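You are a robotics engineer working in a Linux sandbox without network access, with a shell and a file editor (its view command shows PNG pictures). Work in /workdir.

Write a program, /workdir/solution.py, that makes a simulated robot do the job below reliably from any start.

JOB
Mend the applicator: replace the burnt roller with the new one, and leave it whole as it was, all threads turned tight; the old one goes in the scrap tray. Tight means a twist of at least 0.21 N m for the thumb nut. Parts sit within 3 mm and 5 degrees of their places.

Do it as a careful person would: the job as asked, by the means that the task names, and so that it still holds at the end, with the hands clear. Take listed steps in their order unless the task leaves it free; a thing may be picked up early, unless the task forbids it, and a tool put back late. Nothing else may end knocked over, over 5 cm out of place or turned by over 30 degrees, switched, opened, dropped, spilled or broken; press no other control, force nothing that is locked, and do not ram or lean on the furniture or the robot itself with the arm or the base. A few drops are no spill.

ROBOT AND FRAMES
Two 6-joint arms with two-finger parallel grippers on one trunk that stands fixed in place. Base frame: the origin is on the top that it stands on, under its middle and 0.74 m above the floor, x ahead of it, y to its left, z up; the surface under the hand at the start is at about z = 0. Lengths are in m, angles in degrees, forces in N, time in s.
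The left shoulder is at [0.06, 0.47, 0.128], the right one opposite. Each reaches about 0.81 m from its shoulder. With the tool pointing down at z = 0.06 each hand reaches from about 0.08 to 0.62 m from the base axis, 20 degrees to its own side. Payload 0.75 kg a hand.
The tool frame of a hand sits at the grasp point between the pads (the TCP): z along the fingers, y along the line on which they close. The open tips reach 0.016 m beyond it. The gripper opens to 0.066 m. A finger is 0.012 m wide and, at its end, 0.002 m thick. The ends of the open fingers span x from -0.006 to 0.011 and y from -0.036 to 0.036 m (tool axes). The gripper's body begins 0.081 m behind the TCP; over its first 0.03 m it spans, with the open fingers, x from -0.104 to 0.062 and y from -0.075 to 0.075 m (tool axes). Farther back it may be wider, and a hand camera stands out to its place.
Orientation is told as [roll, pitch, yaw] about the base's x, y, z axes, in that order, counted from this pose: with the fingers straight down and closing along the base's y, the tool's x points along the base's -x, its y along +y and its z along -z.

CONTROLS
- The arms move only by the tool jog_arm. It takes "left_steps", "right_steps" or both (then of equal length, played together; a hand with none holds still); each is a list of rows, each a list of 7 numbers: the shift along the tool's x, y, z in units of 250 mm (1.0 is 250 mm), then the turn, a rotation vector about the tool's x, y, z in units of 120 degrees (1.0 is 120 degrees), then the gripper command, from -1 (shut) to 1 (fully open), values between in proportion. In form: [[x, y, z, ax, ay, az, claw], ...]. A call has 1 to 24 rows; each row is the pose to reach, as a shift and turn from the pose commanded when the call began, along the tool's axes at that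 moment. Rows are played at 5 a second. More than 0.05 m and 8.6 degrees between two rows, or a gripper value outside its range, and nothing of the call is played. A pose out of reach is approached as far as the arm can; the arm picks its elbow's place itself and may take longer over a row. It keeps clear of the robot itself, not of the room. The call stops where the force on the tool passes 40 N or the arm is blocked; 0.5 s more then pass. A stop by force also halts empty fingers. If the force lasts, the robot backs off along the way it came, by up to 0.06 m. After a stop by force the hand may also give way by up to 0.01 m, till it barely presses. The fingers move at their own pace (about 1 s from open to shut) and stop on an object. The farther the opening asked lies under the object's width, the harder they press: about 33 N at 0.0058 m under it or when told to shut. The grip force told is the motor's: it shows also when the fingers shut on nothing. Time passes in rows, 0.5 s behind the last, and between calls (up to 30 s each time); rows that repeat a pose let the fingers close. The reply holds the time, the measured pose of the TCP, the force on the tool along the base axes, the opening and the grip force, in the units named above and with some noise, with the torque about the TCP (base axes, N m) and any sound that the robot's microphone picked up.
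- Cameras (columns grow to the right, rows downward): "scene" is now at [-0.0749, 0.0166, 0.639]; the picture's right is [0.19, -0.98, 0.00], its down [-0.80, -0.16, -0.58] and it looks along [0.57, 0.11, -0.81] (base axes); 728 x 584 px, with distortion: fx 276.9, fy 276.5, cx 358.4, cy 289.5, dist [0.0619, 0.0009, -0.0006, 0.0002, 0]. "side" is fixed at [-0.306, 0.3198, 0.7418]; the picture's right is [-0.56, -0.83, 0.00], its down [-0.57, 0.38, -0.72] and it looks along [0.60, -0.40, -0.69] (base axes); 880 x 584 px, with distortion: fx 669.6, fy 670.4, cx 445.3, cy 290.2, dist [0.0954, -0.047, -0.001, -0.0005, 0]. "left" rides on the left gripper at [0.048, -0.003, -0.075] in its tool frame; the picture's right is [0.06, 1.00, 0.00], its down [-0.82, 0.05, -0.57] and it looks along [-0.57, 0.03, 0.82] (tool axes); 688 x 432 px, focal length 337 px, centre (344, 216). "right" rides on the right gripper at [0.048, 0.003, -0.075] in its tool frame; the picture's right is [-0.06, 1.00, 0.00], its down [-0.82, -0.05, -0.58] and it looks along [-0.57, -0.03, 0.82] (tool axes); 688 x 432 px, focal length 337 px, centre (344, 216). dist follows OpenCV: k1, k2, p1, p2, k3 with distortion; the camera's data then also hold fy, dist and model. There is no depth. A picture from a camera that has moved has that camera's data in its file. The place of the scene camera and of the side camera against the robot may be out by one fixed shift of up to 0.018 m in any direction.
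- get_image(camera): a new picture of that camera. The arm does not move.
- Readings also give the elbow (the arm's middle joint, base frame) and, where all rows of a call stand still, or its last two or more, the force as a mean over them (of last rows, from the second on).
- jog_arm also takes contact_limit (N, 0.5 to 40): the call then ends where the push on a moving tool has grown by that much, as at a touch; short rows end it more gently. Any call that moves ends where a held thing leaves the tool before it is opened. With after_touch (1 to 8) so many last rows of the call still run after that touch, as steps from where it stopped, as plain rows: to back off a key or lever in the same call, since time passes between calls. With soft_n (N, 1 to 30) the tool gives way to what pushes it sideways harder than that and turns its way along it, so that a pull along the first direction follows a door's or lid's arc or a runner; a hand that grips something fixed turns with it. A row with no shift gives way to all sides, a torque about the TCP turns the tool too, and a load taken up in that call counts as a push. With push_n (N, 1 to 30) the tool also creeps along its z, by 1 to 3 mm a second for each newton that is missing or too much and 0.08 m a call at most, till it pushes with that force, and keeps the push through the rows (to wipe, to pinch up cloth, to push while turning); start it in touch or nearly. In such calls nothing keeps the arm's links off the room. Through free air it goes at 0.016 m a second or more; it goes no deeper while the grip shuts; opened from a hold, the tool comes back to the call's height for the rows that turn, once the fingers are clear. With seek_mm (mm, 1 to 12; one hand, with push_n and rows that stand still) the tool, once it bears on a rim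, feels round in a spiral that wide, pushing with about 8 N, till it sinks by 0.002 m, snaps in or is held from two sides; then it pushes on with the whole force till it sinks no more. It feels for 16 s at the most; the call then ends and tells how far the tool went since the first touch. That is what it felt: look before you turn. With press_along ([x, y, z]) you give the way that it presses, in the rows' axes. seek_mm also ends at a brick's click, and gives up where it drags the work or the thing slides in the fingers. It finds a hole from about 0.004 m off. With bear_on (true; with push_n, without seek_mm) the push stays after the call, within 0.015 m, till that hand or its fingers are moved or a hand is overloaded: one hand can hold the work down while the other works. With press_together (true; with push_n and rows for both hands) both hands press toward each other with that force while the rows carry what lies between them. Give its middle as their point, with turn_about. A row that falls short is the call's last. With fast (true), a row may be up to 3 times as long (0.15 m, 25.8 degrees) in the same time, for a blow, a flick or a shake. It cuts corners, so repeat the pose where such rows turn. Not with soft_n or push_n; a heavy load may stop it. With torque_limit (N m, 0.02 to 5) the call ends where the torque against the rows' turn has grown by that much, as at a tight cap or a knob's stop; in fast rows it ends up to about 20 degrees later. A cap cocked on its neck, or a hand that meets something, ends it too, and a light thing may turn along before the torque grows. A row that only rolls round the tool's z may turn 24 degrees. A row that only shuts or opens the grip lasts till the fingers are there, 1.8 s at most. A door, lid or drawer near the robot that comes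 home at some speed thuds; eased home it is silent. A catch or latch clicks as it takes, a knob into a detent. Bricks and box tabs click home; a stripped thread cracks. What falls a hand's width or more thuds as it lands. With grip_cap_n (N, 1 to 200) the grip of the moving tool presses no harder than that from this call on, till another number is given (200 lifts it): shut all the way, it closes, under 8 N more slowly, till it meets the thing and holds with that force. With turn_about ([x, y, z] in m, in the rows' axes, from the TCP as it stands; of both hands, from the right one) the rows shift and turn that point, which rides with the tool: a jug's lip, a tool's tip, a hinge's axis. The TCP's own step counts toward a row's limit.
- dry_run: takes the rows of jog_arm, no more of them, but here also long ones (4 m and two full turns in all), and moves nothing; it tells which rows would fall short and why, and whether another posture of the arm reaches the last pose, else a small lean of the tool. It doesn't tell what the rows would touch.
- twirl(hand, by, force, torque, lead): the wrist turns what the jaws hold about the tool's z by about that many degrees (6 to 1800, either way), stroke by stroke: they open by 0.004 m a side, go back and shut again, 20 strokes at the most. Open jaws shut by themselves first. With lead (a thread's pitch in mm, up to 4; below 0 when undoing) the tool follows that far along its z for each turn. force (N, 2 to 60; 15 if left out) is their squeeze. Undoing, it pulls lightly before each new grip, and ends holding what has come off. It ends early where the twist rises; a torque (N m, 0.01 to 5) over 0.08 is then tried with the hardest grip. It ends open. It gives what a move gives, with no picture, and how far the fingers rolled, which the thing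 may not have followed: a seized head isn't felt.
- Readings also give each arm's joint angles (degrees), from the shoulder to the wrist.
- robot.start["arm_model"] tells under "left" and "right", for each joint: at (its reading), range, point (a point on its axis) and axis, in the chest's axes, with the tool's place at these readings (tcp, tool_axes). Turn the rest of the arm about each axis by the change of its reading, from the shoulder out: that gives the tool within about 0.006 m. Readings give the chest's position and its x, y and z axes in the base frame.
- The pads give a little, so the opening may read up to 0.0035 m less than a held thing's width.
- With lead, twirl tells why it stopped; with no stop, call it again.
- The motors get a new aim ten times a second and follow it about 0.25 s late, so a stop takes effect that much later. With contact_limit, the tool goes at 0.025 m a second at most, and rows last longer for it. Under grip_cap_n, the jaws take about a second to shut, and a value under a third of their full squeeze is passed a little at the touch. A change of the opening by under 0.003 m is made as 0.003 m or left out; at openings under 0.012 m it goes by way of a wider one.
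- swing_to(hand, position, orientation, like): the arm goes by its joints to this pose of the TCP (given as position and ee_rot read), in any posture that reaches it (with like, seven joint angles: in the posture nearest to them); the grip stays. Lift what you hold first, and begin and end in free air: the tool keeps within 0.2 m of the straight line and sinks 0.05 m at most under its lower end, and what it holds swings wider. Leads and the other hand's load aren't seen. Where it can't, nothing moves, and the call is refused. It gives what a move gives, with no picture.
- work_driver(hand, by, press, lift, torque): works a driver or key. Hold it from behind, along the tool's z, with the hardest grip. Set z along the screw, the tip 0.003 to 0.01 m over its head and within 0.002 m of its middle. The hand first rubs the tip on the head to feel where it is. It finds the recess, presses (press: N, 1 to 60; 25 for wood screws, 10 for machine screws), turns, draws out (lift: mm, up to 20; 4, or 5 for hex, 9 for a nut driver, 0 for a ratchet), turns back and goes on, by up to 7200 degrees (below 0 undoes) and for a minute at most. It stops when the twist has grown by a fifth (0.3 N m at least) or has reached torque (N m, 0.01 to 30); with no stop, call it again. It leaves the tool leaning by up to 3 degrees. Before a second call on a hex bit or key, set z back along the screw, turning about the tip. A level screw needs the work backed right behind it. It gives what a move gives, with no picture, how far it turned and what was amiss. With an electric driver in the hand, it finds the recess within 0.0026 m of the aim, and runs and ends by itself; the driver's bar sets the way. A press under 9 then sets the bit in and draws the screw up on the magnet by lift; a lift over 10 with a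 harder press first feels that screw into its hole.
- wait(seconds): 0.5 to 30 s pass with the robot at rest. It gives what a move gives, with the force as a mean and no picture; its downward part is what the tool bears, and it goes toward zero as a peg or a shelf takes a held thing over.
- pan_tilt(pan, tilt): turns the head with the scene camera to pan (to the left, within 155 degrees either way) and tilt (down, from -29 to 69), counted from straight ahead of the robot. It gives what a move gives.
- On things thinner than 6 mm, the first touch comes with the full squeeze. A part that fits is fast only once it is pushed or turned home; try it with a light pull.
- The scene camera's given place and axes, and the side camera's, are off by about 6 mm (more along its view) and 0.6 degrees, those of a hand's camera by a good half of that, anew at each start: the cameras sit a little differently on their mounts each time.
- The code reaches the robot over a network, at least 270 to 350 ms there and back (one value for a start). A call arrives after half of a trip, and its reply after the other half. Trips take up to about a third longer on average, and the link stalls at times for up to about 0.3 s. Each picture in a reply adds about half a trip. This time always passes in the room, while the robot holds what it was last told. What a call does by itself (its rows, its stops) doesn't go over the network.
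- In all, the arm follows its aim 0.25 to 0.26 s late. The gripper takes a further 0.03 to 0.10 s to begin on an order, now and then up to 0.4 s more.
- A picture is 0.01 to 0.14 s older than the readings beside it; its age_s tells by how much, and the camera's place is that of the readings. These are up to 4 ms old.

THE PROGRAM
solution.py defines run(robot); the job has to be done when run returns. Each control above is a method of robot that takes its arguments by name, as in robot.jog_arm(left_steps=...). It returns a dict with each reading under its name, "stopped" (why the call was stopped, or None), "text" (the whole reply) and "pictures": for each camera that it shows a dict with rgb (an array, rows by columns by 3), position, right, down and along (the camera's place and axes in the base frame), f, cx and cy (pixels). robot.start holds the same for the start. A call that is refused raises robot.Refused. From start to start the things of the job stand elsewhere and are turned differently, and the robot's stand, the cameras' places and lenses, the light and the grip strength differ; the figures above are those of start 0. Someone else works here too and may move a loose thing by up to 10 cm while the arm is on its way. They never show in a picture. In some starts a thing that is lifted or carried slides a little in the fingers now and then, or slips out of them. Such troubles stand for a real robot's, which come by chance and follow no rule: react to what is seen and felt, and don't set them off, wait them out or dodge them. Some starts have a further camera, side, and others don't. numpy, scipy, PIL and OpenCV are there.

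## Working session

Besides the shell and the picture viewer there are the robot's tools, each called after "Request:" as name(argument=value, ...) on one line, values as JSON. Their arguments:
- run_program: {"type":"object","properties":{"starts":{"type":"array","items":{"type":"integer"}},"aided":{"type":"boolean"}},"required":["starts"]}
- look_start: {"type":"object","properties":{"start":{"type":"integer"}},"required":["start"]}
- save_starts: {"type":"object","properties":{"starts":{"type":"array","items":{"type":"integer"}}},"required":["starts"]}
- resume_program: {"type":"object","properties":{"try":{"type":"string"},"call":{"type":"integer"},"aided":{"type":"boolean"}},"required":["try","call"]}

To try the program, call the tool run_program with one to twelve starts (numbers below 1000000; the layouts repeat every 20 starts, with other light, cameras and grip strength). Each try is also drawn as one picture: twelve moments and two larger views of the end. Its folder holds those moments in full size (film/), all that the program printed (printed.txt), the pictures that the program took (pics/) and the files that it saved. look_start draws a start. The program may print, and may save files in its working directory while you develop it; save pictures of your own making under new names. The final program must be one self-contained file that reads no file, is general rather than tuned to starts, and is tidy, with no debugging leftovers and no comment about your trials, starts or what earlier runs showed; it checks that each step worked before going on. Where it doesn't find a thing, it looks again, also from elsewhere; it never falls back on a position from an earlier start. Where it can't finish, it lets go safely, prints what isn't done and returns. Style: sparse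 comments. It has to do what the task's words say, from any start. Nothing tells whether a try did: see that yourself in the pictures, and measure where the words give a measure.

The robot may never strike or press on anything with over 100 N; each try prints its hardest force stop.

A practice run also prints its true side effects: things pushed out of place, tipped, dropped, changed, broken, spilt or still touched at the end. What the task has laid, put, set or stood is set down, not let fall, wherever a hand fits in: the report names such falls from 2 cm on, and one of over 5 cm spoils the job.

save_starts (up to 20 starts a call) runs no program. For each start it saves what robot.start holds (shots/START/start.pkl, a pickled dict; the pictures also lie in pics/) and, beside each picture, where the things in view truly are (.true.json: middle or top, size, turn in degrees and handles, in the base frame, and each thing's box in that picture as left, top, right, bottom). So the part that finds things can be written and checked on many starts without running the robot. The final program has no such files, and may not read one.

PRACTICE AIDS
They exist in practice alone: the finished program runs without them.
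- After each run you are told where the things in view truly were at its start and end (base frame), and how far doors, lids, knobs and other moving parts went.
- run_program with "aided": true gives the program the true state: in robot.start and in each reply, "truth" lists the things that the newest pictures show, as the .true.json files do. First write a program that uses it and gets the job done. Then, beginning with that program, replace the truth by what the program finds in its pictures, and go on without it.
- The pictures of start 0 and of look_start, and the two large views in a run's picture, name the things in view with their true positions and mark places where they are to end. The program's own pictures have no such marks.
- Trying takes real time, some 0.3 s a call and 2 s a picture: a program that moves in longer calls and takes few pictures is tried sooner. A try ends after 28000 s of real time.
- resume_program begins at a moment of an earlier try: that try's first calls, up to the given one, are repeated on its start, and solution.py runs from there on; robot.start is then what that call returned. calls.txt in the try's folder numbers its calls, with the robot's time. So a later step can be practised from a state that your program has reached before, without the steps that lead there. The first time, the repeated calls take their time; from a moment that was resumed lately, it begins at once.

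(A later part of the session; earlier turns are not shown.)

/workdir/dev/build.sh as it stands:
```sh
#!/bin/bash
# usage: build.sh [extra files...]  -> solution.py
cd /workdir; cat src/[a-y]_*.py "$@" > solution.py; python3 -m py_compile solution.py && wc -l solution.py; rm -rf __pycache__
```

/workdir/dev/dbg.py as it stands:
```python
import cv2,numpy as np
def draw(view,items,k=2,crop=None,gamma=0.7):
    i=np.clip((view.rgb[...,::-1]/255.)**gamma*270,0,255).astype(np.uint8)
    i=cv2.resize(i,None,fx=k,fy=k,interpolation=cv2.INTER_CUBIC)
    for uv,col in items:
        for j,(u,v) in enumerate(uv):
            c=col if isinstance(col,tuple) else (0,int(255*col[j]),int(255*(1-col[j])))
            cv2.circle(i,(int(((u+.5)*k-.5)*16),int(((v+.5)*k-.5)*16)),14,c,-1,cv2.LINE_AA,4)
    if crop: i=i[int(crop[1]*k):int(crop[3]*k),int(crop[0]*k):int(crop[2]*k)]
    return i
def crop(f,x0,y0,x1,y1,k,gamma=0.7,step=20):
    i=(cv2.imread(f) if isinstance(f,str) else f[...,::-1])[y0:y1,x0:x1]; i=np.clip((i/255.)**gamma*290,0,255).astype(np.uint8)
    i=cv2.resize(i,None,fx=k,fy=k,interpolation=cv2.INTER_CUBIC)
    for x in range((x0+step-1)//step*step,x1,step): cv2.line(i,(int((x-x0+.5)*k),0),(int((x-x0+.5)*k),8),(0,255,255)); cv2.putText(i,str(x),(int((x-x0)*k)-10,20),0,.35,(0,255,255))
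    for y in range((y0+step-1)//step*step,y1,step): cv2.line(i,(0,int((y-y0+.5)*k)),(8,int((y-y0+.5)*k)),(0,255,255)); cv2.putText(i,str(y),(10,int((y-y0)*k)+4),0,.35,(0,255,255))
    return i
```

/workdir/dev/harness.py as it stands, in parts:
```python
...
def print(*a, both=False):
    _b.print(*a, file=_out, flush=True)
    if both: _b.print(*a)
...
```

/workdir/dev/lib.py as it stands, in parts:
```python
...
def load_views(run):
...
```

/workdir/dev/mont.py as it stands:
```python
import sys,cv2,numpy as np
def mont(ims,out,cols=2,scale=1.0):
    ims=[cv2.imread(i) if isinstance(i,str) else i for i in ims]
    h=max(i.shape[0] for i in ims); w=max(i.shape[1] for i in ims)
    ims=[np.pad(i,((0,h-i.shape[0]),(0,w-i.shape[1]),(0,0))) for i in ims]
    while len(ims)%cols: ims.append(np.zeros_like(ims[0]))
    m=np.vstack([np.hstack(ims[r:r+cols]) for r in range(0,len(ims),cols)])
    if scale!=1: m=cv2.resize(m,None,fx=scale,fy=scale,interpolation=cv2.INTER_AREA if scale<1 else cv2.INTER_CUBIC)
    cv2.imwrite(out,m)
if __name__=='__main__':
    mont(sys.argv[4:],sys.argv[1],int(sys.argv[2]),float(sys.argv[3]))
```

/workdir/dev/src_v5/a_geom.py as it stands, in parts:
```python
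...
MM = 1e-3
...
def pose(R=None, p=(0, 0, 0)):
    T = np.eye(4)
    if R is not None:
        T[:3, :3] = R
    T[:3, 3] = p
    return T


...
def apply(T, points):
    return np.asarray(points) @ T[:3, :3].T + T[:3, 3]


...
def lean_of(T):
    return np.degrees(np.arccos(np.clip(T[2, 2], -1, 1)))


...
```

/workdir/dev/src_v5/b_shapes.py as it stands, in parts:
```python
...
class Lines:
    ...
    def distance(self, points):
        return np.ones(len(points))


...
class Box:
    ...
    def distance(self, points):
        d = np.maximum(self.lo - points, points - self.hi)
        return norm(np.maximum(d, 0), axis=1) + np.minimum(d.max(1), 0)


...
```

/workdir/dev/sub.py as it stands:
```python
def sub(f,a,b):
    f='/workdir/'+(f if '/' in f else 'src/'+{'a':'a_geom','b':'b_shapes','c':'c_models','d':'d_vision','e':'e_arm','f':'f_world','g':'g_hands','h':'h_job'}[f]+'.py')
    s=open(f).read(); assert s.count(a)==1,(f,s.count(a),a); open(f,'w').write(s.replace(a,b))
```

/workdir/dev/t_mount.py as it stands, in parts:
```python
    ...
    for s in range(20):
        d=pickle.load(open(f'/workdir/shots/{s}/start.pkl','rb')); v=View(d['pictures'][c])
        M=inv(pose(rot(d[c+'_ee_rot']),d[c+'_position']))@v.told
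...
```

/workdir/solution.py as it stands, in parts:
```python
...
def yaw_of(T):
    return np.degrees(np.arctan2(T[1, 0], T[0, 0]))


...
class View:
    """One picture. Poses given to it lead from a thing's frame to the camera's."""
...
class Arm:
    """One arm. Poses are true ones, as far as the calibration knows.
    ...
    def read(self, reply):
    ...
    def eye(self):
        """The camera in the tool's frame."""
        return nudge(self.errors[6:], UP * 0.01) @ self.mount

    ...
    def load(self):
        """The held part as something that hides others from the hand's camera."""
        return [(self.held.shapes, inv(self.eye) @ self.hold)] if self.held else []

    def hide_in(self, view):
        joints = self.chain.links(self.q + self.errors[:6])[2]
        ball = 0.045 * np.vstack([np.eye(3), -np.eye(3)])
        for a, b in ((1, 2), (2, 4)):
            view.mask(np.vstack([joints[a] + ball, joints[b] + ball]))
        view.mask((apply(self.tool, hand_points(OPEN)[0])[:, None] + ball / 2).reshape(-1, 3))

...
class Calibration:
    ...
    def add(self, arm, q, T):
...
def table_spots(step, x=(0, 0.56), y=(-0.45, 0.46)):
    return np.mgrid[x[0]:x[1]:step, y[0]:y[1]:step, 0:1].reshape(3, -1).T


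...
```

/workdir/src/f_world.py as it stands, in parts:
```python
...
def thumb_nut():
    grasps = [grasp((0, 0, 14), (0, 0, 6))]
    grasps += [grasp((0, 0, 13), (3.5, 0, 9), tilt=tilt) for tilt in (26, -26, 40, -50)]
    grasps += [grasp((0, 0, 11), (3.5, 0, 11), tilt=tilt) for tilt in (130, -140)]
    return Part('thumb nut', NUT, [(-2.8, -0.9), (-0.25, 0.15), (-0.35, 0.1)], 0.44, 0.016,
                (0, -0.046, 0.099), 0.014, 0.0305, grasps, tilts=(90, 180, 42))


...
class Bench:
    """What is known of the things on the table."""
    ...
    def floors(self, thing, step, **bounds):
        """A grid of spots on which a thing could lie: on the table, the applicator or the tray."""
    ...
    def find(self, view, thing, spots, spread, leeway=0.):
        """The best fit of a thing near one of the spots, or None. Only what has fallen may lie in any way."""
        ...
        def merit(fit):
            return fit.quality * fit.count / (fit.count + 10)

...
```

```bash
cd /workdir && cat src/h_job.py; cat dev/harness.py; cat dev/sum.sh
```

```text
# ---------------------------------------------------------------- the job

STROKE = 220.
FEED = 0.00125 * STROKE / 360  # the nut's travel in one stroke
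TIGHT, TIGHT_ENOUGH = 0.33, 0.26  # twist beyond the wrist's own friction; the second is for fingers that slip sooner
TRIES = [(0, 0), (0, 0), (1.2, 0), (-1.2, 0), (0, 1.2), (0, -1.2)]  # mm beside where the pins are seen


class Job(Hands):
    def __init__(self, robot):
        super().__init__(robot)
        self.loose = self.tight = self.laid = self.inspected = False

    # ------------------------------------------------------------ the thread

    def on_nut(self, arm, wrist, height=0.):
        """The tool over the seated nut, with the last joint at this angle."""
        T = raised(self.bench.machine.pose @ self.bench.nut.rest, height)
        return standing(*T[:3, 3], arm.bearing(T[:3, 3]) + arm.side * wrist) @ self.bench.nut.grasps[0]

    def see_nut(self, arm, wrist):
        self.calibrate(arm)
        arm.grip(self.bench.nut.opening)
        self.travel(arm, self.on_nut(arm, wrist, 0.04))
        view = arm.look()
        self.sight(arm, view)
        if not self.on_pins(view, self.bench.nut):
            raise Trouble('the thumb nut is not on its stud')

    def reach_nut(self, arm, wrist):
        goal = self.on_nut(arm, wrist)
        if (np.abs(gap(arm.tool, goal)[:3]) > (1.5, 1.5, 2.5)).any():
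            arm.move(raised(goal, 0.012), pace=10)
            arm.move(goal, pace=4)

    def grip_nut(self, arm, force):
        arm.grip(0, force)
        if abs(arm.width - self.bench.nut.width) > 0.004:
            raise Trouble('the fingers missed the thumb nut')

    def strokes(self, arm, way, count, **options):
        """Turn the nut down (way 1) or up (way -1), till it meets its stop."""
        nut, wrist = self.bench.nut, way * arm.side * STROKE / 2
        for stroke in range(count):
            if stroke:
                arm.roll(-way * STROKE)
            self.reach_nut(arm, wrist)
            self.grip_nut(arm, 200 if way < 0 and nut.rise < 0.002 else 15)
            stopped = arm.roll(way * STROKE, **options)
            arm.grip(nut.opening - 0.006)
            nut.rise = float(np.clip(nut.rise - way * FEED, 0, THREAD))
            if stopped:
                break
        arm.rise(0.03)

    def unscrew(self):
        arm, nut = self.nearest_arm(), self.bench.nut
        wrist = -arm.side * STROKE / 2
        self.see_nut(arm, wrist)
        self.strokes(arm, -1, int((THREAD - nut.rise) / FEED) + 2)
        self.see_nut(arm, wrist)
        if nut.rise < THREAD - 0.0015:
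            raise Trouble('the thumb nut is not loose')
        self.loose, nut.rise = True, THREAD

    def screw(self):
        arm, nut = self.nearest_arm(), self.bench.nut
        wrist = arm.side * STROKE / 2
        self.see_nut(arm, wrist)
        self.strokes(arm, 1, int(nut.rise / FEED) + 3, torque_limit=0.1)
        self.see_nut(arm, wrist / 2)
        if nut.rise > 0.0012:
            raise Trouble('the thumb nut is not down')
        self.reach_nut(arm, wrist / 2)
        arm.roll(4)
        friction, most = np.clip(arm.twist, 0, 0.2), 0.
        self.grip_nut(arm, 200)
        for _ in range(50):
            arm.roll(1.5)
            most = max(most, arm.twist - friction)
            if most > TIGHT:
                break
        arm.grip(nut.opening)
        arm.rise(0.04)
        if most < TIGHT_ENOUGH:
            raise Trouble('the thumb nut is not tight')
        self.tight = True

    # ------------------------------------------------------------ the parts

    def park(self, part, near=None):
        """Stand a part on the table."""
        if near is None:
            near = 0.7 * self.bench.machine.pose[:3, 3] + 0.3 * self.nearest_arm(part.pose[:3, 3]).shoulder
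        for places in self.free_spots(part, near):
            if plan := self.plan(part, places, 0.065):
                arm, grip, start, end = plan
                self.take(arm, part, grip, start)
                return self.set_down(arm, end)
        part.lose()
        raise Trouble(f'no hand can move the {part.name}')

    def put_away(self, arm):
        """Stand the held part on the table, however it sits in the fingers."""
        with suppress(Trouble):
            self.see_hold(arm, arm.look())
        near = 0.7 * self.bench.machine.pose[:3, 3] + 0.3 * arm.shoulder
        for places in self.free_spots(arm.held, near):
            effort, end = self.easiest(arm, arm.held, inv(arm.hold), [raised(T, 0.012) for T in places], 0.055)
            if np.isfinite(effort):
                return self.set_down(arm, raised(end, -0.012), by_feel=True)
        raise Trouble(f'there is no place for the {arm.held.name}')

    def tip_over(self, part):
        """Push a part that stands on its long edge onto its face. The fingers rise with its top, or it would only slide."""
        solids, ways = self.bench.solids(part), []
        for arm, sign, yaw in product(self.arms, (1, -1), (90, -90)):
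            way = sign * unit(part.pose[:3, 2] * [1, 1, 0])
            beside = apply(part.pose, part.middle) - 0.022 * way
            start = facing(*beside[:2], 0.021, np.degrees(np.arctan2(way[1], way[0])) + yaw)
            room = distance(solids, apply(part.pose, part.points) + 0.022 * way).min()
            ways.append((self.effort(arm, start, 0.05, 0., solids) + np.exp(1 - room / 0.01), arm, start, way))
        effort, arm, start, way = min(ways, key=lambda x: x[0])
        part.lose()
        if effort == np.inf:
            raise Trouble(f'no hand can tip the {part.name} over')
        self.travel(arm, raised(start, 0.05))
        arm.grip(0, 10)
        arm.move(raised(start, 0.015), pace=10)
        arm.move(*[pose(None, ahead * way + up * UP) @ start for ahead, up in ((0, 0), (0.006, 0), (0.02, 0.009), (0.036, 0.014))],
                 pace=3, free=False)
        arm.rise(0.05)
        arm.grip(OPEN)

    def fetch(self, part, places, lift):
        """Take a part so that it can go to one of the places. Where no hand reaches both, it is only brought nearer."""
        self.look_over()
        plan = self.plan(part, places, lift, 25 if part.seated or part.stands else 180)
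        if plan is None:
            self.park(part, (places[0][:3, 3] + part.pose[:3, 3]) / 2)
            raise Trouble(f'the {part.name} has to be taken anew')
        arm, grip, start, end = plan
        self.take(arm, part, grip, start)
        return arm, end

    def scrap(self):
        tray, part = self.bench.tray, self.bench.old

        def places():
            return [tray.pose @ standing(0, 0, 0.004, yaw) @ lie for lie, yaws in part.lies for yaw in yaws]

        self.laid = self.bench.scrapped  # where it has fallen in, it is set down anew if a hand can take it
        arm, _ = self.fetch(part, places(), 0.065)
        goal = self.viewpoint(arm, tray.pose[:3, 3], 0.18)
        if goal is not None:
            self.travel(arm, goal)
            view = arm.look()
            self.see_hold(arm, view)
            self.spot(arm, view, tray, 0.025)
        effort, end = self.easiest(arm, part, inv(arm.hold), places(), 0.065)
        if not np.isfinite(effort):
            raise Trouble(f'the {arm.name} hand does not reach the scrap tray')
        self.set_down(arm, end, tray.tint)
        self.laid = True

    def mount(self, part):
        bench = self.bench
        rest = raised(part.seat, THREAD if part is bench.nut else 0.)
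        entry = part.entry - (rest - part.seat)[2, 3]
        arm, end = self.fetch(part, [bench.machine.pose @ rest], entry + 0.02)
        spin = standing(0, 0, 0, yaw_of(inv(bench.machine.pose) @ end)) if len(part.spins) > 1 else np.eye(4)
        tilt = tilt_of(end @ inv(arm.hold))

        def tool(height, beside=(0, 0)):
            return pose(None, (*np.array(beside) * MM, height)) @ bench.machine.pose @ rest @ spin @ inv(arm.hold)

        for beside in TRIES:
            aside = [tool(entry + 0.02) @ pose(None, (0, side, 0)) for side in (-0.028, 0.028)]
            self.travel(arm, min(aside, key=lambda T: self.effort(arm, T, 0., arm.width, bench.solids(part))))
            view = arm.look()
            self.see_hold(arm, view)
            self.sight(arm, view)
            if tilt_of(tool(0)) > tilt + 12:
                raise Trouble(f'the {part.name} has tipped in the fingers')
            for last in (False, False, False, True):
                arm.move(tool(entry + 0.018, beside), pace=10)
                arm.move(tool(entry + 0.011, beside), pace=5)
                if norm(arm.move(tool(entry + 0.004, beside), pace=4)[:2]) < 0.7 or last:
                    break
            if arm.lower(tool(0, beside), entry + 0.004, 0.003, 9) < 0.003:
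                break
            arm.rise(tool(entry + 0.02)[2, 3] - arm.tool[2, 3], pace=8)
        else:
            raise Trouble(f'the {part.name} does not go on')
        self.let_go(arm)
        view = arm.look()
        self.sight(arm, view)
        if not self.on_pins(view, part):
            raise Trouble(f'the {part.name} is not on its seat')

    def inspect(self):
        """See that the tray and the burnt roller are still in their places; if in doubt, have them looked for."""
        bench, view = self.bench, self.look_over()
        self.inspected = True
        if not all(thing.looks_like(bench.fit(view, thing, thing.pose, (10, 10, 3, 1, 1, 5)).search(10))
                   for thing in (bench.tray, bench.old)):
            bench.old.lose()
            bench.tray.lose()

    # ------------------------------------------------------------ order of work

    def next_step(self):
        bench = self.bench
        if self.calibration is None:
            return self.survey,
        for arm in self.arms:
            if arm.held:
                return self.put_away, arm
        for thing in (bench.tray, *bench.parts):
            if thing.pose is None:
                return self.search, thing
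        for part in bench.parts:
            if not (part.seated or part.stands or part is bench.old):
                return self.tip_over if part is bench.bridge and lean_of(part.pose) > 65 else self.park, part
        if bench.old.seated and bench.nut.seated:
            return (self.park, bench.nut) if self.loose else (self.unscrew,)
        if bench.old.seated and bench.bridge.seated:
            return self.park, bench.bridge
        if not (bench.scrapped and self.laid):
            return self.scrap,
        for part in (bench.new, bench.bridge, bench.nut):
            if not part.seated or part is not bench.nut and part.rise > 0.0025 and not bench.nut.seated:
                return self.mount, part
        if not self.tight:
            return self.screw,
        return None if self.inspected else (self.inspect,)

    def recover(self):
        """Open empty fingers and get them clear."""
        self.loose = False
        for arm in self.arms:
            if arm.tool[2, 3] < 0.2:
                arm.setbacks.append(arm.tool)
                with suppress(Trouble):
                    if not arm.held and arm.claw < 0:
                        arm.grip(max(arm.width + 0.012, 0.045))
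                    arm.rise(0.05)

    def leave(self):
        """Leave whatever is still held on the surface below it, and take the hands away."""
        for arm in self.arms:
            with suppress(Trouble):
                if arm.held:
                    height = apply(arm.tool @ arm.hold, arm.held.points)[:, 2].min()
                    arm.lower(raised(arm.tool, -height), height, 0.004, 5)
                    self.let_go(arm)
        for arm in self.arms:
            with suppress(Trouble):
                self.withdraw(arm)

    def undone(self):
        bench = self.bench
        checks = {'the burnt roller is not in the scrap tray': bench.scrapped,
                  'the new roller is not on its shaft': bench.new.seated,
                  'the bridge is not on its pins': bench.bridge.seated,
                  'the thumb nut is not tightened': self.tight}
        return [text for text, done in checks.items() if not done]

    def do(self):
        troubles = 0
        for _ in range(80):
            step = self.next_step()
            if step is None or troubles > (18 if step[0] == self.put_away else 15):
                break
            try:
                step[0](*step[1:])
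            except Exception as trouble:
                print(f'Setback: {trouble}.')
                troubles += 5 if step[0] == self.search else 1
                self.recover()
        self.leave()
        print('Not done: ' + '; '.join(self.undone()) + '.' if self.undone() else 'Done.')


def run(robot):
    Job(robot).do()


# ================================================================ development harness
import resource, pickle, time as _time, traceback as _tb
np.set_printoptions(suppress=True, linewidth=200, precision=3)
NOTES = []; LOG = []; MOVES = []; VIEWS = []; STATE = {'n': 0, 'pic': 0, 'robot': None, 'job': None}
import builtins as _b
_out = open('detail.txt', 'w')
def print(*a, both=False):
    _b.print(*a, file=_out, flush=True)
    if both: _b.print(*a)
class Spy:
    def __init__(s, robot):
        s.r = robot; s.start = robot.start; s.Refused = robot.Refused; s.truth = robot.start.get('truth'); s.last = robot.start
    def __getattr__(s, name):
        def call(**kw):
            r = getattr(s.r, name)(**kw); STATE['n'] += 1
            if name == 'get_image': STATE['pic'] += 1; s.truth = r.get('truth')
            else: s.last = r
            LOG.append((name, kw, {k: (v if k != 'pictures' else {c: {a: b for a, b in p.items() if a != 'rgb'} for c, p in v.items()}) for k, v in r.items()}))
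            extra = [l for l in r['text'].split('\n') if 'sound' in l.lower() or 'heard' in l.lower()]
            if r.get('stopped') or extra:
                print('   #%d %s %s -> %s | %s' % (STATE['n'], name, {k: v for k, v in kw.items() if 'steps' not in k}, r.get('stopped'), extra))
            return r
        return call
NAMES = {'bridge': 'bearing bridge', 'leaflet': 'applicator leaflet'}
def truth(name):
    for t in STATE['robot'].truth or []:
        if t['name'] == NAMES.get(name, name) and 'centre' in t: return '%s z %s yaw %s tilt %s' % (t['centre'][:2], t['foot_top_z'], t['yaw'], t['tilt'])
    return ''
def overlay(view, items, k=1.5, gamma=0.8):
    i = np.clip((view.rgb[..., ::-1] / 255.) ** gamma * 260, 0, 255).astype(np.uint8)
    i = cv2.resize(i, None, fx=k, fy=k, interpolation=cv2.INTER_CUBIC)
    for uv, col in items:
        for j, (u, v) in enumerate(uv):
            c = col if isinstance(col, tuple) else (0, int(255 * col[j]), int(255 * (1 - col[j])))
            cv2.circle(i, (int(((u + .5) * k - .5) * 16), int(((v + .5) * k - .5) * 16)), 18, c, -1, cv2.LINE_AA, 4)
    return i
def show(tag, fit):
    view = fit.view; view.fits = getattr(view, 'fits', []) + [(view.project(apply(fit.T, fit.points)), fit.hits)]
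    cv2.imwrite('v%03d.jpg' % getattr(view, 'n', STATE['n']), overlay(view, view.fits))
def P(T, raw=False): return '[%.1f %.1f %.1f | yaw %.1f lean %.1f]' % (*(T[:3, 3] / MM), yaw_of(T), lean_of(T) if raw else min(lean_of(T), 180 - lean_of(T))) if T is not None else 'None'
def spy(cls, name, after=None, before=None):
    if not hasattr(cls, name): return
    f = getattr(cls, name)
    def g(self, *a, **k):
        if before: before(self, *a, **k)
        try: r = f(self, *a, **k)
        except Exception as e:
            if not getattr(e, 'told', 0): e.told = 1; NOTES.append('!! #%d %s in %s: %s' % (STATE['n'], type(e).__name__, name, e)); print(NOTES[-1]); isinstance(e, Trouble) or print(_tb.format_exc())
            raise
        if after: after(self, r, *a, **k)
        return r
    setattr(cls, name, g)
def _moved(arm, r, path, free=True, **k):
    MOVES.append((STATE['n'], arm.name, path[0], path[-1], arm.q, arm.aim, arm.way, arm.drift, free, arm.held and arm.held.name))
    print('   #%d %s to %s miss %s F %s w %.1f' % (STATE['n'], arm.name, P(arm.tool_at(path[-1])), np.round(gap(arm.tool_at(path[-1]), arm.tool), 1), STATE['robot'].last[arm.name + '_force'], arm.width / MM))
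spy(Arm, 'follow', _moved)
spy(Arm, 'grip', lambda arm, r, width, *a: width or print('   #%d %s grip w %.1f F %.1f at %s' % (STATE['n'], arm.name, arm.width / MM, arm.squeeze, P(arm.tool))))
def _looked(arm, v):
    v.n = STATE['n']
    VIEWS.append(dict(n=STATE['n'], arm=arm.name, q=arm.q, camera=v.camera, tool=arm.tool, mount=arm.mount, width=arm.width, errors=arm.errors.copy(), held=arm.held and arm.held.name, hold=arm.hold,
                      poses={t.name: t.pose for t in STATE['job'].bench.things()}, seated=[p.name for p in STATE['job'].bench.parts if p.seated]))
spy(Arm, 'look', _looked)
spy(Arm, 'roll', lambda arm, r, a, *b, **k: (abs(a) < 50 or k or 0) and print('   #%d roll %.0f q7 %.1f twist %.2f w %.1f %s' % (STATE['n'], a, arm.q[5], arm.twist, arm.width / MM, P(arm.tool))))
spy(Arm, 'lower', lambda arm, r, *a, **k: print('  #%d lower ends %.1f above' % (STATE['n'], r / MM)))
spy(Hands, 'on_pins', lambda s, r, view, part: _fit('on_pins ' + part.name, r, '%s true %s' % (r and np.round(r.tint(), 2), truth(part.name))))
spy(Bench, 'share', lambda s, r, view, *a, **k: hasattr(view, 'q') and len(a[0]) > 24 and print('  #%d floor' % STATE['n'], r))
def _fit(tag, fit, more=''):
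    if fit is None: return print('  #%d %s: none' % (STATE['n'], tag))
    if not fit.count: return print('  #%d %s: empty' % (STATE['n'], tag))
    show(tag, fit); print('  #%d %s q %.2f n %d x %s %s %s' % (STATE['n'], tag, fit.quality, fit.count, np.round(fit.x, 1), '' if tag.startswith('hold') else P(fit.pose, True), more))
spy(Hands, 'sight', lambda s, r, arm, view, *a, **k: _fit('sight ' + arm.name, r, np.round(gap(s.calibration.place(), r.pose), 1)))
spy(Hands, 'spot', lambda s, r, arm, view, thing, *a, **k: getattr(thing, 'seated', 0) or _fit('spot ' + thing.name, r, '%s true %s' % (np.round(r.tint(), 2), truth(thing.name))))
spy(Hands, 'see_hold', lambda s, r, arm, view, *a, **k: _fit('hold ' + arm.held.name, r, 'in tool %s %s true %s' % (np.round(arm.hold[:3, 3] / MM, 1), np.round(arm.hold[:3, 2], 3), truth(arm.held.name)) + ' is ' + P(arm.tool @ arm.hold)))
spy(Bench, 'find', lambda s, r, view, thing, *a, **k: _fit('find ' + thing.name, r, '%s true %s' % (r and np.round(apply(r.pose, thing.middle) / MM), truth(thing.name))))
spy(Bench, 'news', lambda s, r, t: print('  #%d news' % STATE['n'], np.round(np.array(r) / MM).tolist()))
spy(Hands, 'plan', lambda s, r, part, *a, **k: print('  plan', part.name, r and (r[0].name, 'tilt %.0f' % tilt_of(r[1]), P(r[-2] @ r[1]), P(r[-1] @ r[1]))))
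for _n in STEPS if 'STEPS' in globals() else ('survey', 'search', 'unscrew', 'screw', 'tighten', 'park', 'scrap', 'mount', 'take', 'set_down', 'let_go', 'travel', 'calibrate', 'insert', 'recover', 'inspect', 'put_away', 'fetch', 'look_for', 'leave', 'tip_over'):
    spy(Job, _n, before=None if _n in ('travel', 'calibrate') else lambda s, *a, _n=_n, **k: print('== #%d t=%.0f %s %s' % (STATE['n'], STATE['robot'].last['time'], _n, ' '.join(x.name for x in a if hasattr(x, 'name')))))
spy(Job, '__init__', lambda s, *a: STATE.update(job=s))
import os, re as _re, random as _random
START = int(_re.search(r'start(\d+)', os.getcwd()).group(1)) if 'start' in os.getcwd() else 0
DROPS = {}
if 1000 <= START < 100000:
    _r = _random.Random(START)
    _kinds = [('thumb nut', True), ('bridge', True), ('burnt roller', True), ('new roller', False), ('bridge', False), ('thumb nut', False)]
    _top = {_kinds[0]: 26, _kinds[1]: 46, _kinds[2]: 84}
    for _k in _r.sample(_kinds, 2) if START < 10000 else [_kinds[START // 10000 - 1]]:
        DROPS[_k] = _top.get(_k, 60) + _r.choice([_r.uniform(-20, 0), _r.uniform(0, 40), _r.uniform(40, 160)])
    NOTES.append('drops %s' % {k: round(v) for k, v in DROPS.items()})
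_take, _play = Job.take, Arm.play
def take(self, arm, part, *a, **k):
    arm.due = DROPS.pop((part.name, part.seated), None); arm.gone = 0
    return _take(self, arm, part, *a, **k)
def play(self, steps, claws=None, **o):
    if self.held and getattr(self, 'due', None) is not None and claws is None:
        here = self.tool[:3, 3] + self.command[:3, 3] - self.at_ease()[:3, 3]
        for k, step in enumerate(steps):
            p = (self.command @ step)[:3, 3]; self.gone += norm(p - here) / MM; here = p
            if self.gone > self.due:
                self.due = None; part = self.held; wide = 2 * (part.width + 0.007) / OPEN - 1
                steps = (steps + steps[-1:] * 3)[:k + 3]; self.held = None
                _play(self, steps, [self.claw] * (k + 1) + [wide] * 2); self.held = part
                NOTES.append('DROP #%d %s at %s' % (STATE['n'], part.name, P(self.tool))); print(NOTES[-1])
                _play(self, [np.eye(4)] * 4, [-1.] * 4)
                return None
    return _play(self, steps, claws, **o)
Job.take, Arm.play = take, play
_run = run
def run(robot):
    t0 = _time.process_time(); STATE['robot'] = Spy(robot)
    try: _run(STATE['robot'])
    except Exception as e: print(_tb.format_exc()); NOTES.append('CRASH %r' % e)
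    finally:
        pickle.dump(dict(log=LOG, moves=MOVES, views=VIEWS), open('log.pkl', 'wb'))
        print('\n'.join(NOTES), both=True)
        print('calls', STATE['n'], 'pictures', STATE['pic'], 'cpu %.0f' % (_time.process_time() - t0), 'time', STATE['robot'].last['time'], 'MB', resource.getrusage(0).ru_maxrss // 1000, 'sys %.0f' % resource.getrusage(0).ru_stime, both=True)
#!/bin/bash
# short digest of runs
cd /workdir/runs
for r in $(ls -d $1* | sort -V); do echo -n "$r lower: "; grep "lower ends\|roll [0-9] " $r/detail.txt | awk '/lower/{printf "%s ",$4} /roll/{printf "[%s] ",$7}'; echo -n " floor: "; grep " floor " $r/detail.txt | sed 's/.*floor (\([0-9]*\), np.float64(\(....\).*/\1:\2/' | tr '\n' ' '; echo; done
```

```bash
cd /workdir && ls runs | tail -20; cat dev/lib.py; grep -n "find thumb nut" runs/032*1018*/detail.txt | head -20; grep -n "find bridge" runs/032*1021*/detail.txt | head
```

```text
030_start100010
030_start100011
030_start100012
030_start100013
031_start100014
031_start100015
031_start100016
031_start100017
031_start100018
031_start100019
031_start100023
031_start100025
032_start1014
032_start1015
032_start1016
032_start1017
032_start1018
032_start1019
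032_start1020
032_start1021
import glob,pickle,sys
for _f in sorted(glob.glob('/workdir/src/[a-y]_*.py')): exec(compile(open(_f).read(),_f,'exec'))
np.set_printoptions(suppress=True,linewidth=200)
from dbg import draw,crop
from mont import mont
def rot(rpy): return Rotation.from_euler('xyz', rpy, degrees=True).as_matrix() @ FINGERS_DOWN
import json
def load_views(run):
    D=pickle.load(open(f'/workdir/runs/{run}/log.pkl','rb')); out=[]
    files=[f for f in sorted(glob.glob(f'/workdir/runs/{run}/pics/*.png')) if not f.split('/')[-1].startswith('000')]
    pics=[(i+1,r) for i,(name,kw,r) in enumerate(D['log']) if name=='get_image']
    assert len(files)==len(pics),(len(files),len(pics))
    byn={w['n']:w for w in D['views']}
    for f,(n,r) in zip(files,pics):
        c,p=list(r['pictures'].items())[0]; p=dict(p); p['rgb']=cv2.imread(f)[...,::-1]
        v=View(p); v.n,v.file,v.name,v.truth=n,f,c,r.get('truth')
        if n in byn:
            w=byn[n]; v.__dict__.update({k:w[k] for k in w if k!='n'}); v.blind=finger_mask(v,w['mount'],w['width'])
        out.append(v)
    return out
def true_things(s,cam='scene'):
    t=json.load(open(glob.glob(f'/workdir/shots/{s}/pics/*{cam}*.true.json')[0]))['things']
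    return {x['name']:x for x in t if 'centre' in x}
WHOLE=MACHINE+placed(ROLLER,standing(0,0,.034))+placed(BRIDGE,standing(0,-.035,.087))+placed(NUT,standing(0,-.046,.099))
286:  #291 find thumb nut q 0.61 n 87 x [ 0.5  0.3 -0.6  0.1 -0.   0. ] [187.2 -111.1 19.4 | yaw -180.0 lean 179.9] [ 187. -111.    9.] true [0.183, -0.112] z [0.0, 0.02] yaw 180.0 tilt 180
289:  #294 find thumb nut q 0.75 n 68 x [ -0.5  -0.8  -3.7 -13.2   6.4  -0.1] [189.5 -105.4 -0.6 | yaw -117.6 lean 27.2] [ 187. -109.    8.] true [0.183, -0.112] z [0.0, 0.02] yaw 180.0 tilt 180
357:  #351 find thumb nut: none
362:  #354 find thumb nut q 0.60 n 72 x [-0.6 -2.1  1.2 -8.5  1.7 -1.1] [279.4 -24.5 92.2 | yaw 98.6 lean 50.5] [279. -17.  99.] true 
365:  #357 find thumb nut: none
369:  #361 find thumb nut: none
373:  #365 find thumb nut: none
377:  #369 find thumb nut: none
378:  #369 find thumb nut q 0.78 n 49 x [-1.7 -3.  -0.3  0.  -0.   0.2] [448.7 351.4 14.7 | yaw 60.2 lean 90.0] [454. 360.  15.] true 
381:  #372 find thumb nut q 0.66 n 89 x [ 0.4 -0.2 -0.8  0.  -0.1  0. ] [462.1 369.4 19.2 | yaw -180.0 lean 179.9] [462. 369.   9.] true 
384:  #375 find thumb nut q 0.71 n 130 x [ 0.3 -0.4 -0.5  0.1 -0.1  0. ] [460.6 369.3 19.5 | yaw -180.0 lean 179.9] [461. 369.   9.] true 
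454:  #426 find thumb nut q 0.74 n 84 x [-0.2 -0.3 -1.   0.  -0.1  0.3] [134.4 157.9 14.0 | yaw 0.3 lean 89.9] [144. 158.  14.] true [0.147, 0.159] z [-0.004, 0.037] yaw -91.0 tilt 90
457:  #429 find thumb nut q 0.65 n 120 x [ 0.  -0.7 -1.1  0.  -0.2  0.8] [133.8 157.4 13.9 | yaw 0.8 lean 89.8] [144. 158.  14.] true [0.147, 0.159] z [-0.004, 0.037] yaw -91.0 tilt 90
492:  #461 find thumb nut q 0.77 n 58 x [ 0.3 -0.3  0.3 -0.1 -0.1 -0. ] [145.1 173.3 0.3 | yaw -0.0 lean 0.1] [145. 173.  10.] true [0.148, 0.175] z [0.0, 0.02] yaw -135.0 tilt 0
495:  #464 find thumb nut q 0.70 n 78 x [ 0.4 -0.6 -1.1 -0.  -0.   0. ] [144.6 173.5 -1.1 | yaw 0.0 lean 0.1] [145. 174.   9.] true [0.148, 0.175] z [0.0, 0.02] yaw -135.0 tilt 0
555:  #512 find thumb nut q 0.80 n 55 x [ 0.1 -0.2  1.6 -9.4 -3.1 -0. ] [142.4 86.5 0.5 | yaw 0.3 lean 10.0] [142.  88.  10.] true [0.143, 0.09] z [0.0, 0.02] yaw -151.0 tilt 0
558:  #515 find thumb nut q 0.68 n 81 x [ 0.2 -0.4 -0.9 -0.1 -0.   0. ] [141.1 88.1 -0.9 | yaw 0.0 lean 0.1] [141.  88.   9.] true [0.143, 0.09] z [0.0, 0.02] yaw -151.0 tilt 0
213:  #221 find bridge q 0.80 n 141 x [-0.5  0.7 -2.5  0.1  0.2  0. ] [77.5 -263.8 -2.5 | yaw -30.0 lean 0.2] [  77. -264.    3.] true [0.081, -0.261] z [0.0, 0.012] yaw -120.0 tilt 0
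216:  #224 find bridge q 0.83 n 194 x [-0.2  0.5 -0.7  3.9  3.7 -0.2] [76.2 -262.0 -2.8 | yaw -29.9 lean 5.9] [  77. -262.    3.] true [0.081, -0.261] z [0.0, 0.012] yaw -120.0 tilt 0
249:  #230 find bridge q 0.80 n 141 x [-0.   0.3 -2.4  0.1  0.1  0.1] [77.5 -263.5 -2.4 | yaw -29.9 lean 0.2] [  78. -264.    4.] true [0.081, -0.261] z [0.0, 0.012] yaw -120.0 tilt 0
252:  #233 find bridge q 0.71 n 197 x [ 0.1  0.6 -1.8  0.4  0.4  0.2] [76.5 -262.7 -1.8 | yaw -29.8 lean 0.6] [  77. -263.    4.] true [0.081, -0.261] z [0.0, 0.012] yaw -120.0 tilt 0
```

```bash
cd /workdir && cat dev/t_false.py; cat dev/sub.py
```

```text
from lib import *
import random
from multiprocessing import Pool
def one(run):
    try: V=load_views(run)
    except Exception as e: return []
    b=Bench(); out=[]; r=random.Random(1)
    while V:
        v=V.pop()
        if not hasattr(v,'poses') or v.camera[2,3]>0.23 or v.held or v.n>200: continue
        for t in (b.machine,b.leaflet,b.tray,*b.parts):
            t.pose=v.poses.get(t.name); t.seated=t.name in v.seated
        for _ in range(30):
            p=v.on_level((344+r.uniform(-280,280),r.uniform(20,130)),0.0)[0]
            if distance(b.solids(),(p+UP*.005)[None])[0]>0.045 and p[0]>0.03: break
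        else: continue
        for part in b.parts:
            keep=part.pose
            T=standing(*p[:2],0,r.uniform(0,360))
            part.pose=T
            fit=b.fit(v,part,T,(25,25,2,.7,.7,8)); fit.search(0.025*v.f[0]/norm(fit.guess[:3,3])+6,tries=4)
            part.pose=keep
            if fit.count>13 and (keep is None or norm(keep[:3,3]-p)>0.07): out.append((part.name,round(float(fit.quality),2),bool(within(fit.tint(part.dark_share),part.tint)),run,v.n))
    return out
if __name__=='__main__':
    runs=[r.split('/')[-1] for r in sorted(glob.glob('/workdir/runs/02[0-4]_*'))][::3]
    with Pool(2) as p: R=sum(p.map(one,runs,1),[])
    for n in ('new roller','burnt roller','thumb nut','bridge'):
        x=sorted([r for r in R if r[0]==n],key=lambda r:-r[1]); print(n,len(x),[r[1] for r in x[:8]],'tint ok',[r[1:] for r in x if r[2]][:5])
def sub(f,a,b):
    f='/workdir/'+(f if '/' in f else 'src/'+{'a':'a_geom','b':'b_shapes','c':'c_models','d':'d_vision','e':'e_arm','f':'f_world','g':'g_hands','h':'h_job'}[f]+'.py')
    s=open(f).read(); assert s.count(a)==1,(f,s.count(a),a); open(f,'w').write(s.replace(a,b))
```

```bash
cd /workdir && cp -r src dev/src_v6 && cd dev && python3 - <<'E'
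from sub import sub
sub('f',"""            if merit(askew) > merit(fits[0]) + 0.1:
""","""            propped = distance(solids, apply(askew.pose, thing.points)).min() < 0.005
            if propped and merit(askew) > merit(fits[0]) + 0.1:
""")
sub('f',"""        if fallen and fits:
""","""        if fallen and fits and thing in self.parts:
""") if False else None
E
cat > t_1018.py <<'E'
from lib import *
V={v.n:v for v in load_views('032_start1018')}
for n,point in ((294,(0.187,-0.111)),(375,(0.462,0.369)),(464,(0.145,0.173)),(515,(0.142,0.088))):
    v=V[n]; b=Bench()
    for t in (b.machine,b.leaflet,b.tray,*b.parts):
        t.pose=v.poses.get(t.name); t.seated=t.name in v.seated
    b.overview=v
    t=b.nut; t.last_seen=np.r_[point,0]; t.aloft=False
    reach=0.03; step=min(0.04,reach/2)
    spots=b.floors(t,step,x=point[0]+np.array([-reach,reach]),y=point[1]+np.array([-reach,reach]))
    fit=b.find(v,t,spots,0.65*step,0.06)
    print(n,fit and (round(fit.quality,2),fit.count,np.round(fit.pose[:3,3]/MM,1),round(lean_of(fit.pose))))
    for lie in t.lies:
        t2=thumb_nut(); t2.lies=[lie]; t2.last_seen=t.last_seen; keep=b.nut; b.parts[0]=b.nut=t2
        fit=b.find(v,t2,spots,0.65*step,0.3)
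        print('    ',fit and (round(fit.quality,2),fit.count,np.round(fit.pose[:3,3]/MM,1),round(lean_of(fit.pose))))
        b.parts[0]=b.nut=keep
E
OMP_NUM_THREADS=1 python3 t_1018.py
```

```text
294 (np.float64(0.6), 126, array([ 186.2, -110.4,   20.8]), 180)
     (np.float64(0.49), 78, array([ 185. , -113.8,    0.3]), 0)
     (np.float64(0.39), 92, array([ 196. , -101.7,   10.5]), 90)
     (np.float64(0.6), 126, array([ 186.2, -110.4,   20.8]), 180)
     (np.float64(0.54), 75, array([ 187.6, -101.5,    4.8]), 42)
375 (np.float64(0.7), 130, array([460.6, 369.3,  19.4]), 180)
     (np.float64(0.63), 76, array([460.2, 369.5,  -5.3]), 0)
     (np.float64(0.42), 97, array([471.3, 369.3,  12.7]), 90)
     (np.float64(0.7), 130, array([460.6, 369.3,  19.4]), 180)
     (np.float64(0.51), 78, array([469.8, 369.6,   3.1]), 42)
464 (np.float64(0.68), 78, array([144.6, 173.5,  -1.1]), 0)
     (np.float64(0.68), 78, array([144.6, 173.5,  -1.1]), 0)
     (np.float64(0.36), 97, array([143.1, 160.4,  13.6]), 90)
     (np.float64(0.42), 132, array([144.8, 173. ,  23.4]), 180)
     (np.float64(0.47), 81, array([149.4, 165. ,   6.7]), 42)
515 (np.float64(0.68), 81, array([141.1,  88.1,  -0.9]), 0)
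     (np.float64(0.68), 81, array([141.1,  88.1,  -0.9]), 0)
     (np.float64(0.36), 101, array([150.7,  79.4,  13.7]), 90)
     (np.float64(0.43), 137, array([141.3,  87.6,  23.7]), 180)
     (np.float64(0.47), 83, array([142.9,  78.1,   6.6]), 42)
```

```bash
cd /workdir/dev && cat > t_full.py <<'E'
from lib import *
import time
from multiprocessing import Pool
def one(s):
    st=pickle.load(open(f'/workdir/shots/{s}/start.pkl','rb'))
    class R: start=st
    arms=[Arm(R,'left'),Arm(R,'right')]
    out=[]
    for yaws in (range(-30,31,10),range(0,360,10)):
        v=View(st['pictures']['scene']); v.doubt=12.
        for a in arms: a.hide_in(v)
        b=Bench(); b.machine.lies=[(np.eye(4),yaws)]
        t=time.process_time()
        fit=b.find(v,b.machine,table_spots(0.1),0.06)
        out.append((fit and (round(float(fit.quality),2),np.round(fit.pose[:2,3]/MM).tolist(),round(float(yaw_of(fit.pose)),1)),round(time.process_time()-t,1)))
    return s,out
if __name__=='__main__':
    ss=sorted(int(x.split('/')[-1]) for x in glob.glob('/workdir/shots/*'))
    with Pool(2) as p:
        for r in p.imap(one,ss): print(r)
E
OMP_NUM_THREADS=1 python3 t_full.py
cd /workdir; dev/build.sh; python3 - <<'E'
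import ast,re,collections
src=open('/workdir/solution.py').read(); t=ast.parse(src)
st=collections.Counter(); ld=collections.Counter(); defs=set()
for n in ast.walk(t):
    if isinstance(n,ast.Attribute): (st if isinstance(n.ctx,ast.Store) else ld)[n.attr]+=1
    if isinstance(n,ast.Name): (st if isinstance(n.ctx,ast.Store) else ld)[n.id]+=1
    if isinstance(n,(ast.FunctionDef,ast.ClassDef)): defs.add(n.name)
print('never read',[k for k in set(st)|defs if not ld[k]])
for f in ast.walk(t):
    if isinstance(f,ast.FunctionDef):
        used={n.id for n in ast.walk(f) if isinstance(n,ast.Name) and isinstance(n.ctx,ast.Load)}
        un=[a.arg for a in f.args.args if a.arg not in used and a.arg!='self']+[n.id for n in ast.walk(f) if isinstance(n,ast.Name) and isinstance(n.ctx,ast.Store) and n.id not in used and n.id!='_']
        if un: print(f.name,f.lineno,un)
L=src.split('\n'); print('over 120:',sum(len(l)>120 for l in L),'max',max(map(len,L)))
E
```

```text
(0, [((0.63, [274.0, -44.0], 0.5), 6.2), ((0.63, [274.0, -44.0], 0.4), 26.7)])
(1, [((0.66, [270.0, -56.0], 0.5), 6.8), ((0.66, [270.0, -56.0], 0.5), 29.4)])
(2, [((0.67, [267.0, 21.0], 0.5), 5.3), ((0.67, [267.0, 21.0], 0.5), 28.2)])
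(3, [((0.64, [164.0, -37.0], -0.2), 7.1), ((0.64, [164.0, -37.0], -0.3), 36.3)])
(4, [((0.6, [272.0, -0.0], -0.1), 6.8), ((0.6, [272.0, -0.0], -0.1), 30.8)])
(5, [((0.61, [307.0, 62.0], 0.2), 6.0), ((0.62, [307.0, 62.0], -0.0), 26.1)])
(6, [((0.59, [271.0, -53.0], 0.7), 4.8), ((0.59, [271.0, -53.0], 0.7), 25.2)])
(7, [((0.64, [225.0, -6.0], 0.5), 5.9), ((0.64, [225.0, -6.0], 0.5), 34.2)])
(8, [((0.63, [303.0, -31.0], 0.3), 7.7), ((0.64, [303.0, -31.0], 0.2), 38.0)])
(9, [((0.64, [217.0, -40.0], -0.4), 7.8), ((0.64, [217.0, -40.0], -0.5), 38.6)])
(10, [((0.66, [282.0, 18.0], 0.1), 6.0), ((0.67, [282.0, 18.0], -0.1), 28.4)])
(11, [((0.63, [226.0, -49.0], 0.2), 6.1), ((0.63, [226.0, -49.0], 0.1), 29.5)])
(12, [((0.65, [273.0, -53.0], -0.3), 6.4), ((0.65, [273.0, -53.0], -0.3), 30.6)])
(13, [((0.7, [298.0, -36.0], -0.1), 6.5), ((0.7, [298.0, -37.0], -0.3), 31.2)])
(14, [((0.64, [288.0, -48.0], 0.5), 6.1), ((0.64, [288.0, -48.0], 0.3), 28.3)])
(15, [((0.59, [323.0, -14.0], -0.1), 6.8), ((0.59, [322.0, -14.0], -0.2), 32.2)])
(16, [((0.63, [309.0, 9.0], 0.1), 7.3), ((0.63, [309.0, 9.0], 0.1), 34.3)])
(17, [((0.58, [260.0, -4.0], -0.0), 4.7), ((0.58, [260.0, -4.0], -0.0), 23.2)])
(18, [((0.61, [276.0, -23.0], 0.5), 6.4), ((0.61, [276.0, -23.0], 0.5), 33.6)])
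(19, [((0.59, [286.0, -58.0], 0.1), 6.2), ((0.59, [286.0, -58.0], 0.1), 32.5)])
(1012, [((0.56, [261.0, -25.0], 0.6), 7.1), ((0.56, [261.0, -25.0], 0.6), 37.4)])
1712 solution.py
never read ['squeeze', 'run', '_']
edges 113 ['eye']
hides 116 ['eye']
find 1018 ['count']
apart 1035 ['count']
over 120: 28 max 133
```

```bash
cd /workdir && awk 'length>120{print FILENAME":"FNR": "$0}' src/*.py; grep -n "\.aim\|\.hits\|\.squeeze" src/*.py; grep -n "#" solution.py | grep -v "# ---"
```

```text
src/c_models.py:20:           *[Ring(0, y, z, r, facing) for y, r in ((35, 5.5), (-11, 4.6), (-39, 3.6)) for z, facing in ((12, 1), (0, -1))]]
src/d_vision.py:61:             self.blind |= cv2.fillConvexPoly(np.zeros(self.blind.shape, np.uint8), cv2.convexHull(uv.astype(np.int32)), 1) > 0
src/d_vision.py:127:             g = [np.sqrt(np.abs(xx * c * c + 2 * xy * c * s + yy * s * s)) for c, s in zip(np.cos(angles), np.sin(angles))]
src/d_vision.py:133:         score = sum(self.ridges[k][v:v + side, u:u + side] * w for (u, v), k, w in zip(corners, kinds, shares(uv).tolist()))
src/e_arm.py:143:             self.read(self.robot.swing_to(hand=self.name, position=self.command[:3, 3].tolist(), orientation=rpy.tolist(),
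src/f_world.py:62:         self.points = np.concatenate([p for shape in shapes for z in (-1, 1) for p, _ in shape.edges(np.array([1, 1, z]), 0.008)])
src/f_world.py:98:     grasps += [grasp((0, 0, 31), (3.5, 0, 8), tilt=tilt) for tilt in (40, -50)] + [grasp((0, 0, 26), (3, 0, 8), tilt=90)]
src/f_world.py:127:         self.leaflet = Thing('leaflet', LEAFLET, [(-0.6, 0.9), (-0.15, 0.1), (-0.22, 0.1)], 0.43, 0.21, range(-125, -54, 7))
src/f_world.py:150:         return MACHINE + [s for part in self.parts if part.seated and part is not but for s in placed(part.shapes, part.rest)]
src/f_world.py:205:         return Fit(view, shapes, inv(view.camera) @ T, slack, thing.middle, [(self.solids(thing), inv(view.camera)), *others],
src/f_world.py:215:             if distance(solids, middle)[0] < 0.006 or any(s.hides(middle + 0.01 * UP, view.camera[:3, 3])[0] for s in solids):
src/f_world.py:220:             return -0.012 < min(distance(solids, points).min(), points[:, 2].min()) < 0.005 and not self.ruled_out(thing, T)
src/f_world.py:226:             count, share = self.share(view, circle(fit.pose[:3, 3] * [1, 1, 0], thing.radius + 0.012), also=placed(shapes, fit.pose))
src/g_hands.py:57:                 mount, quality = max((mount, quality), fit_mount(arm.picture(), arm.mount, arm.width), key=lambda x: x[1])
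src/g_hands.py:68:             for thing, spots, spread in ((bench.leaflet, table_spots(0.15, (0.3, 0.7)), 0.09), (bench.tray, table_spots(0.1), 0.06)):
src/g_hands.py:69:                 if thing.pose is None and bench.machine.pose is not None and (fit := bench.find(view, thing, spots, spread)):
src/g_hands.py:113:         if thing in bench.parts and thing.pose is None and norm((point - (bench.machine.pose @ thing.seat)[:3, 3])[:2]) < 0.04:
src/g_hands.py:118:         spots = bench.floors(thing, step, x=point[0] + np.array([-reach, reach]), y=point[1] + np.array([-reach, reach]))
src/g_hands.py:127:         slack, reach = [((12, 12, 10, 3, 3, 3), 70), ((4, 4, 4, 1.5, 1.5, 1.5), 30), ((2, 2, 2, 1, 1, 1), 16)][min(known, 2)]
src/g_hands.py:128:         fit = Fit(view, bench.assembly(), inv(view.camera) @ self.calibration.place(), slack, Calibration.PIVOT, arm.load())
src/g_hands.py:167:         """Renew how the held part sits in the fingers. It is taken to have moved far only if that fits clearly better."""
src/g_hands.py:183:         for back, up in sorted(product(np.arange(-0.04, 0.25, 0.02), (0, 0.03, 0.06, 0.09)), key=lambda x: abs(x[0]) + 2 * x[1]):
src/g_hands.py:184:             T = standing(*point[:2], height + up, arm.bearing(point)) @ standing(-back, 0, 0, turned) @ facing(-0.02, 0, 0, 0)
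src/g_hands.py:208:             points, needs = np.vstack([points, apply(arm.hold, arm.held.points)]), np.r_[needs, [0.002] * len(arm.held.points)]
src/g_hands.py:290:         """Batches of poses on bare table with room for the fingers, the nearest first: upright ones, then lying ones."""
src/g_hands.py:297:             yield [standing(*spot, yaw) for spot in bare[k:k + 4] for yaw in (range(-90, 91, 30) if part is bench.bridge else (0,))]
src/h_job.py:117:         """Push a part that stands on its long edge onto its face. The fingers rise with its top, or it would only slide."""
src/h_job.py:132:         arm.move(*[pose(None, ahead * way + up * UP) @ start for ahead, up in ((0, 0), (0.006, 0), (0.02, 0.009), (0.036, 0.014))],
src/d_vision.py:178:            self.points, self.hits = points, hits
src/e_arm.py:70:        self.width, self.squeeze = reply[self.name + '_grip_width'], reply[self.name + '_grasp_force']
src/e_arm.py:194:            self.aim = q + middle + half * self.way
src/e_arm.py:195:            commands.append(self.chain.tool(self.aim))
218:# The applicator's frame: on the table under the roller's shaft, y toward the glue pot.
250:# Outline of a finger as its hand camera sees it: tool x, distance outward from the pad, tool z.
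286:        self.camera, self.doubt = self.told, 3.  # doubt: about the camera's height, in mm
532:MARGINS = [(5, -5), (3, -3), (22, -14), (5, -5), (3, -3), (5, -5)]  # kept from the ends of the joints' ranges
582:        self.errors = np.zeros(12)  # of the joints' readings, and of the camera's mount
585:        self.held, self.hold = None, None  # the part in the fingers, and its pose in the tool's frame
586:        self.setbacks = []  # poses at which a step did not work
815:THREAD = 0.008  # how high above its seat the nut comes free
844:        self.aloft = False  # whether it was last known above the table, and so may have come to rest on something
845:        self.before = None  # a picture from the head, taken before the thing was last moved
870:        self.rise = 0.  # how far above its seat it rests
944:        self.overview = None  # the head camera's latest picture
1430:FEED = 0.00125 * STROKE / 360  # the nut's travel in one stroke
1431:TIGHT, TIGHT_ENOUGH = 0.33, 0.26  # twist beyond the wrist's own friction; the second is for fingers that slip sooner
1432:TRIES = [(0, 0), (0, 0), (1.2, 0), (-1.2, 0), (0, 1.2), (0, -1.2)]  # mm beside where the pins are seen
1578:        self.laid = self.bench.scrapped  # where it has fallen in, it is set down anew if a hand can take it
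```

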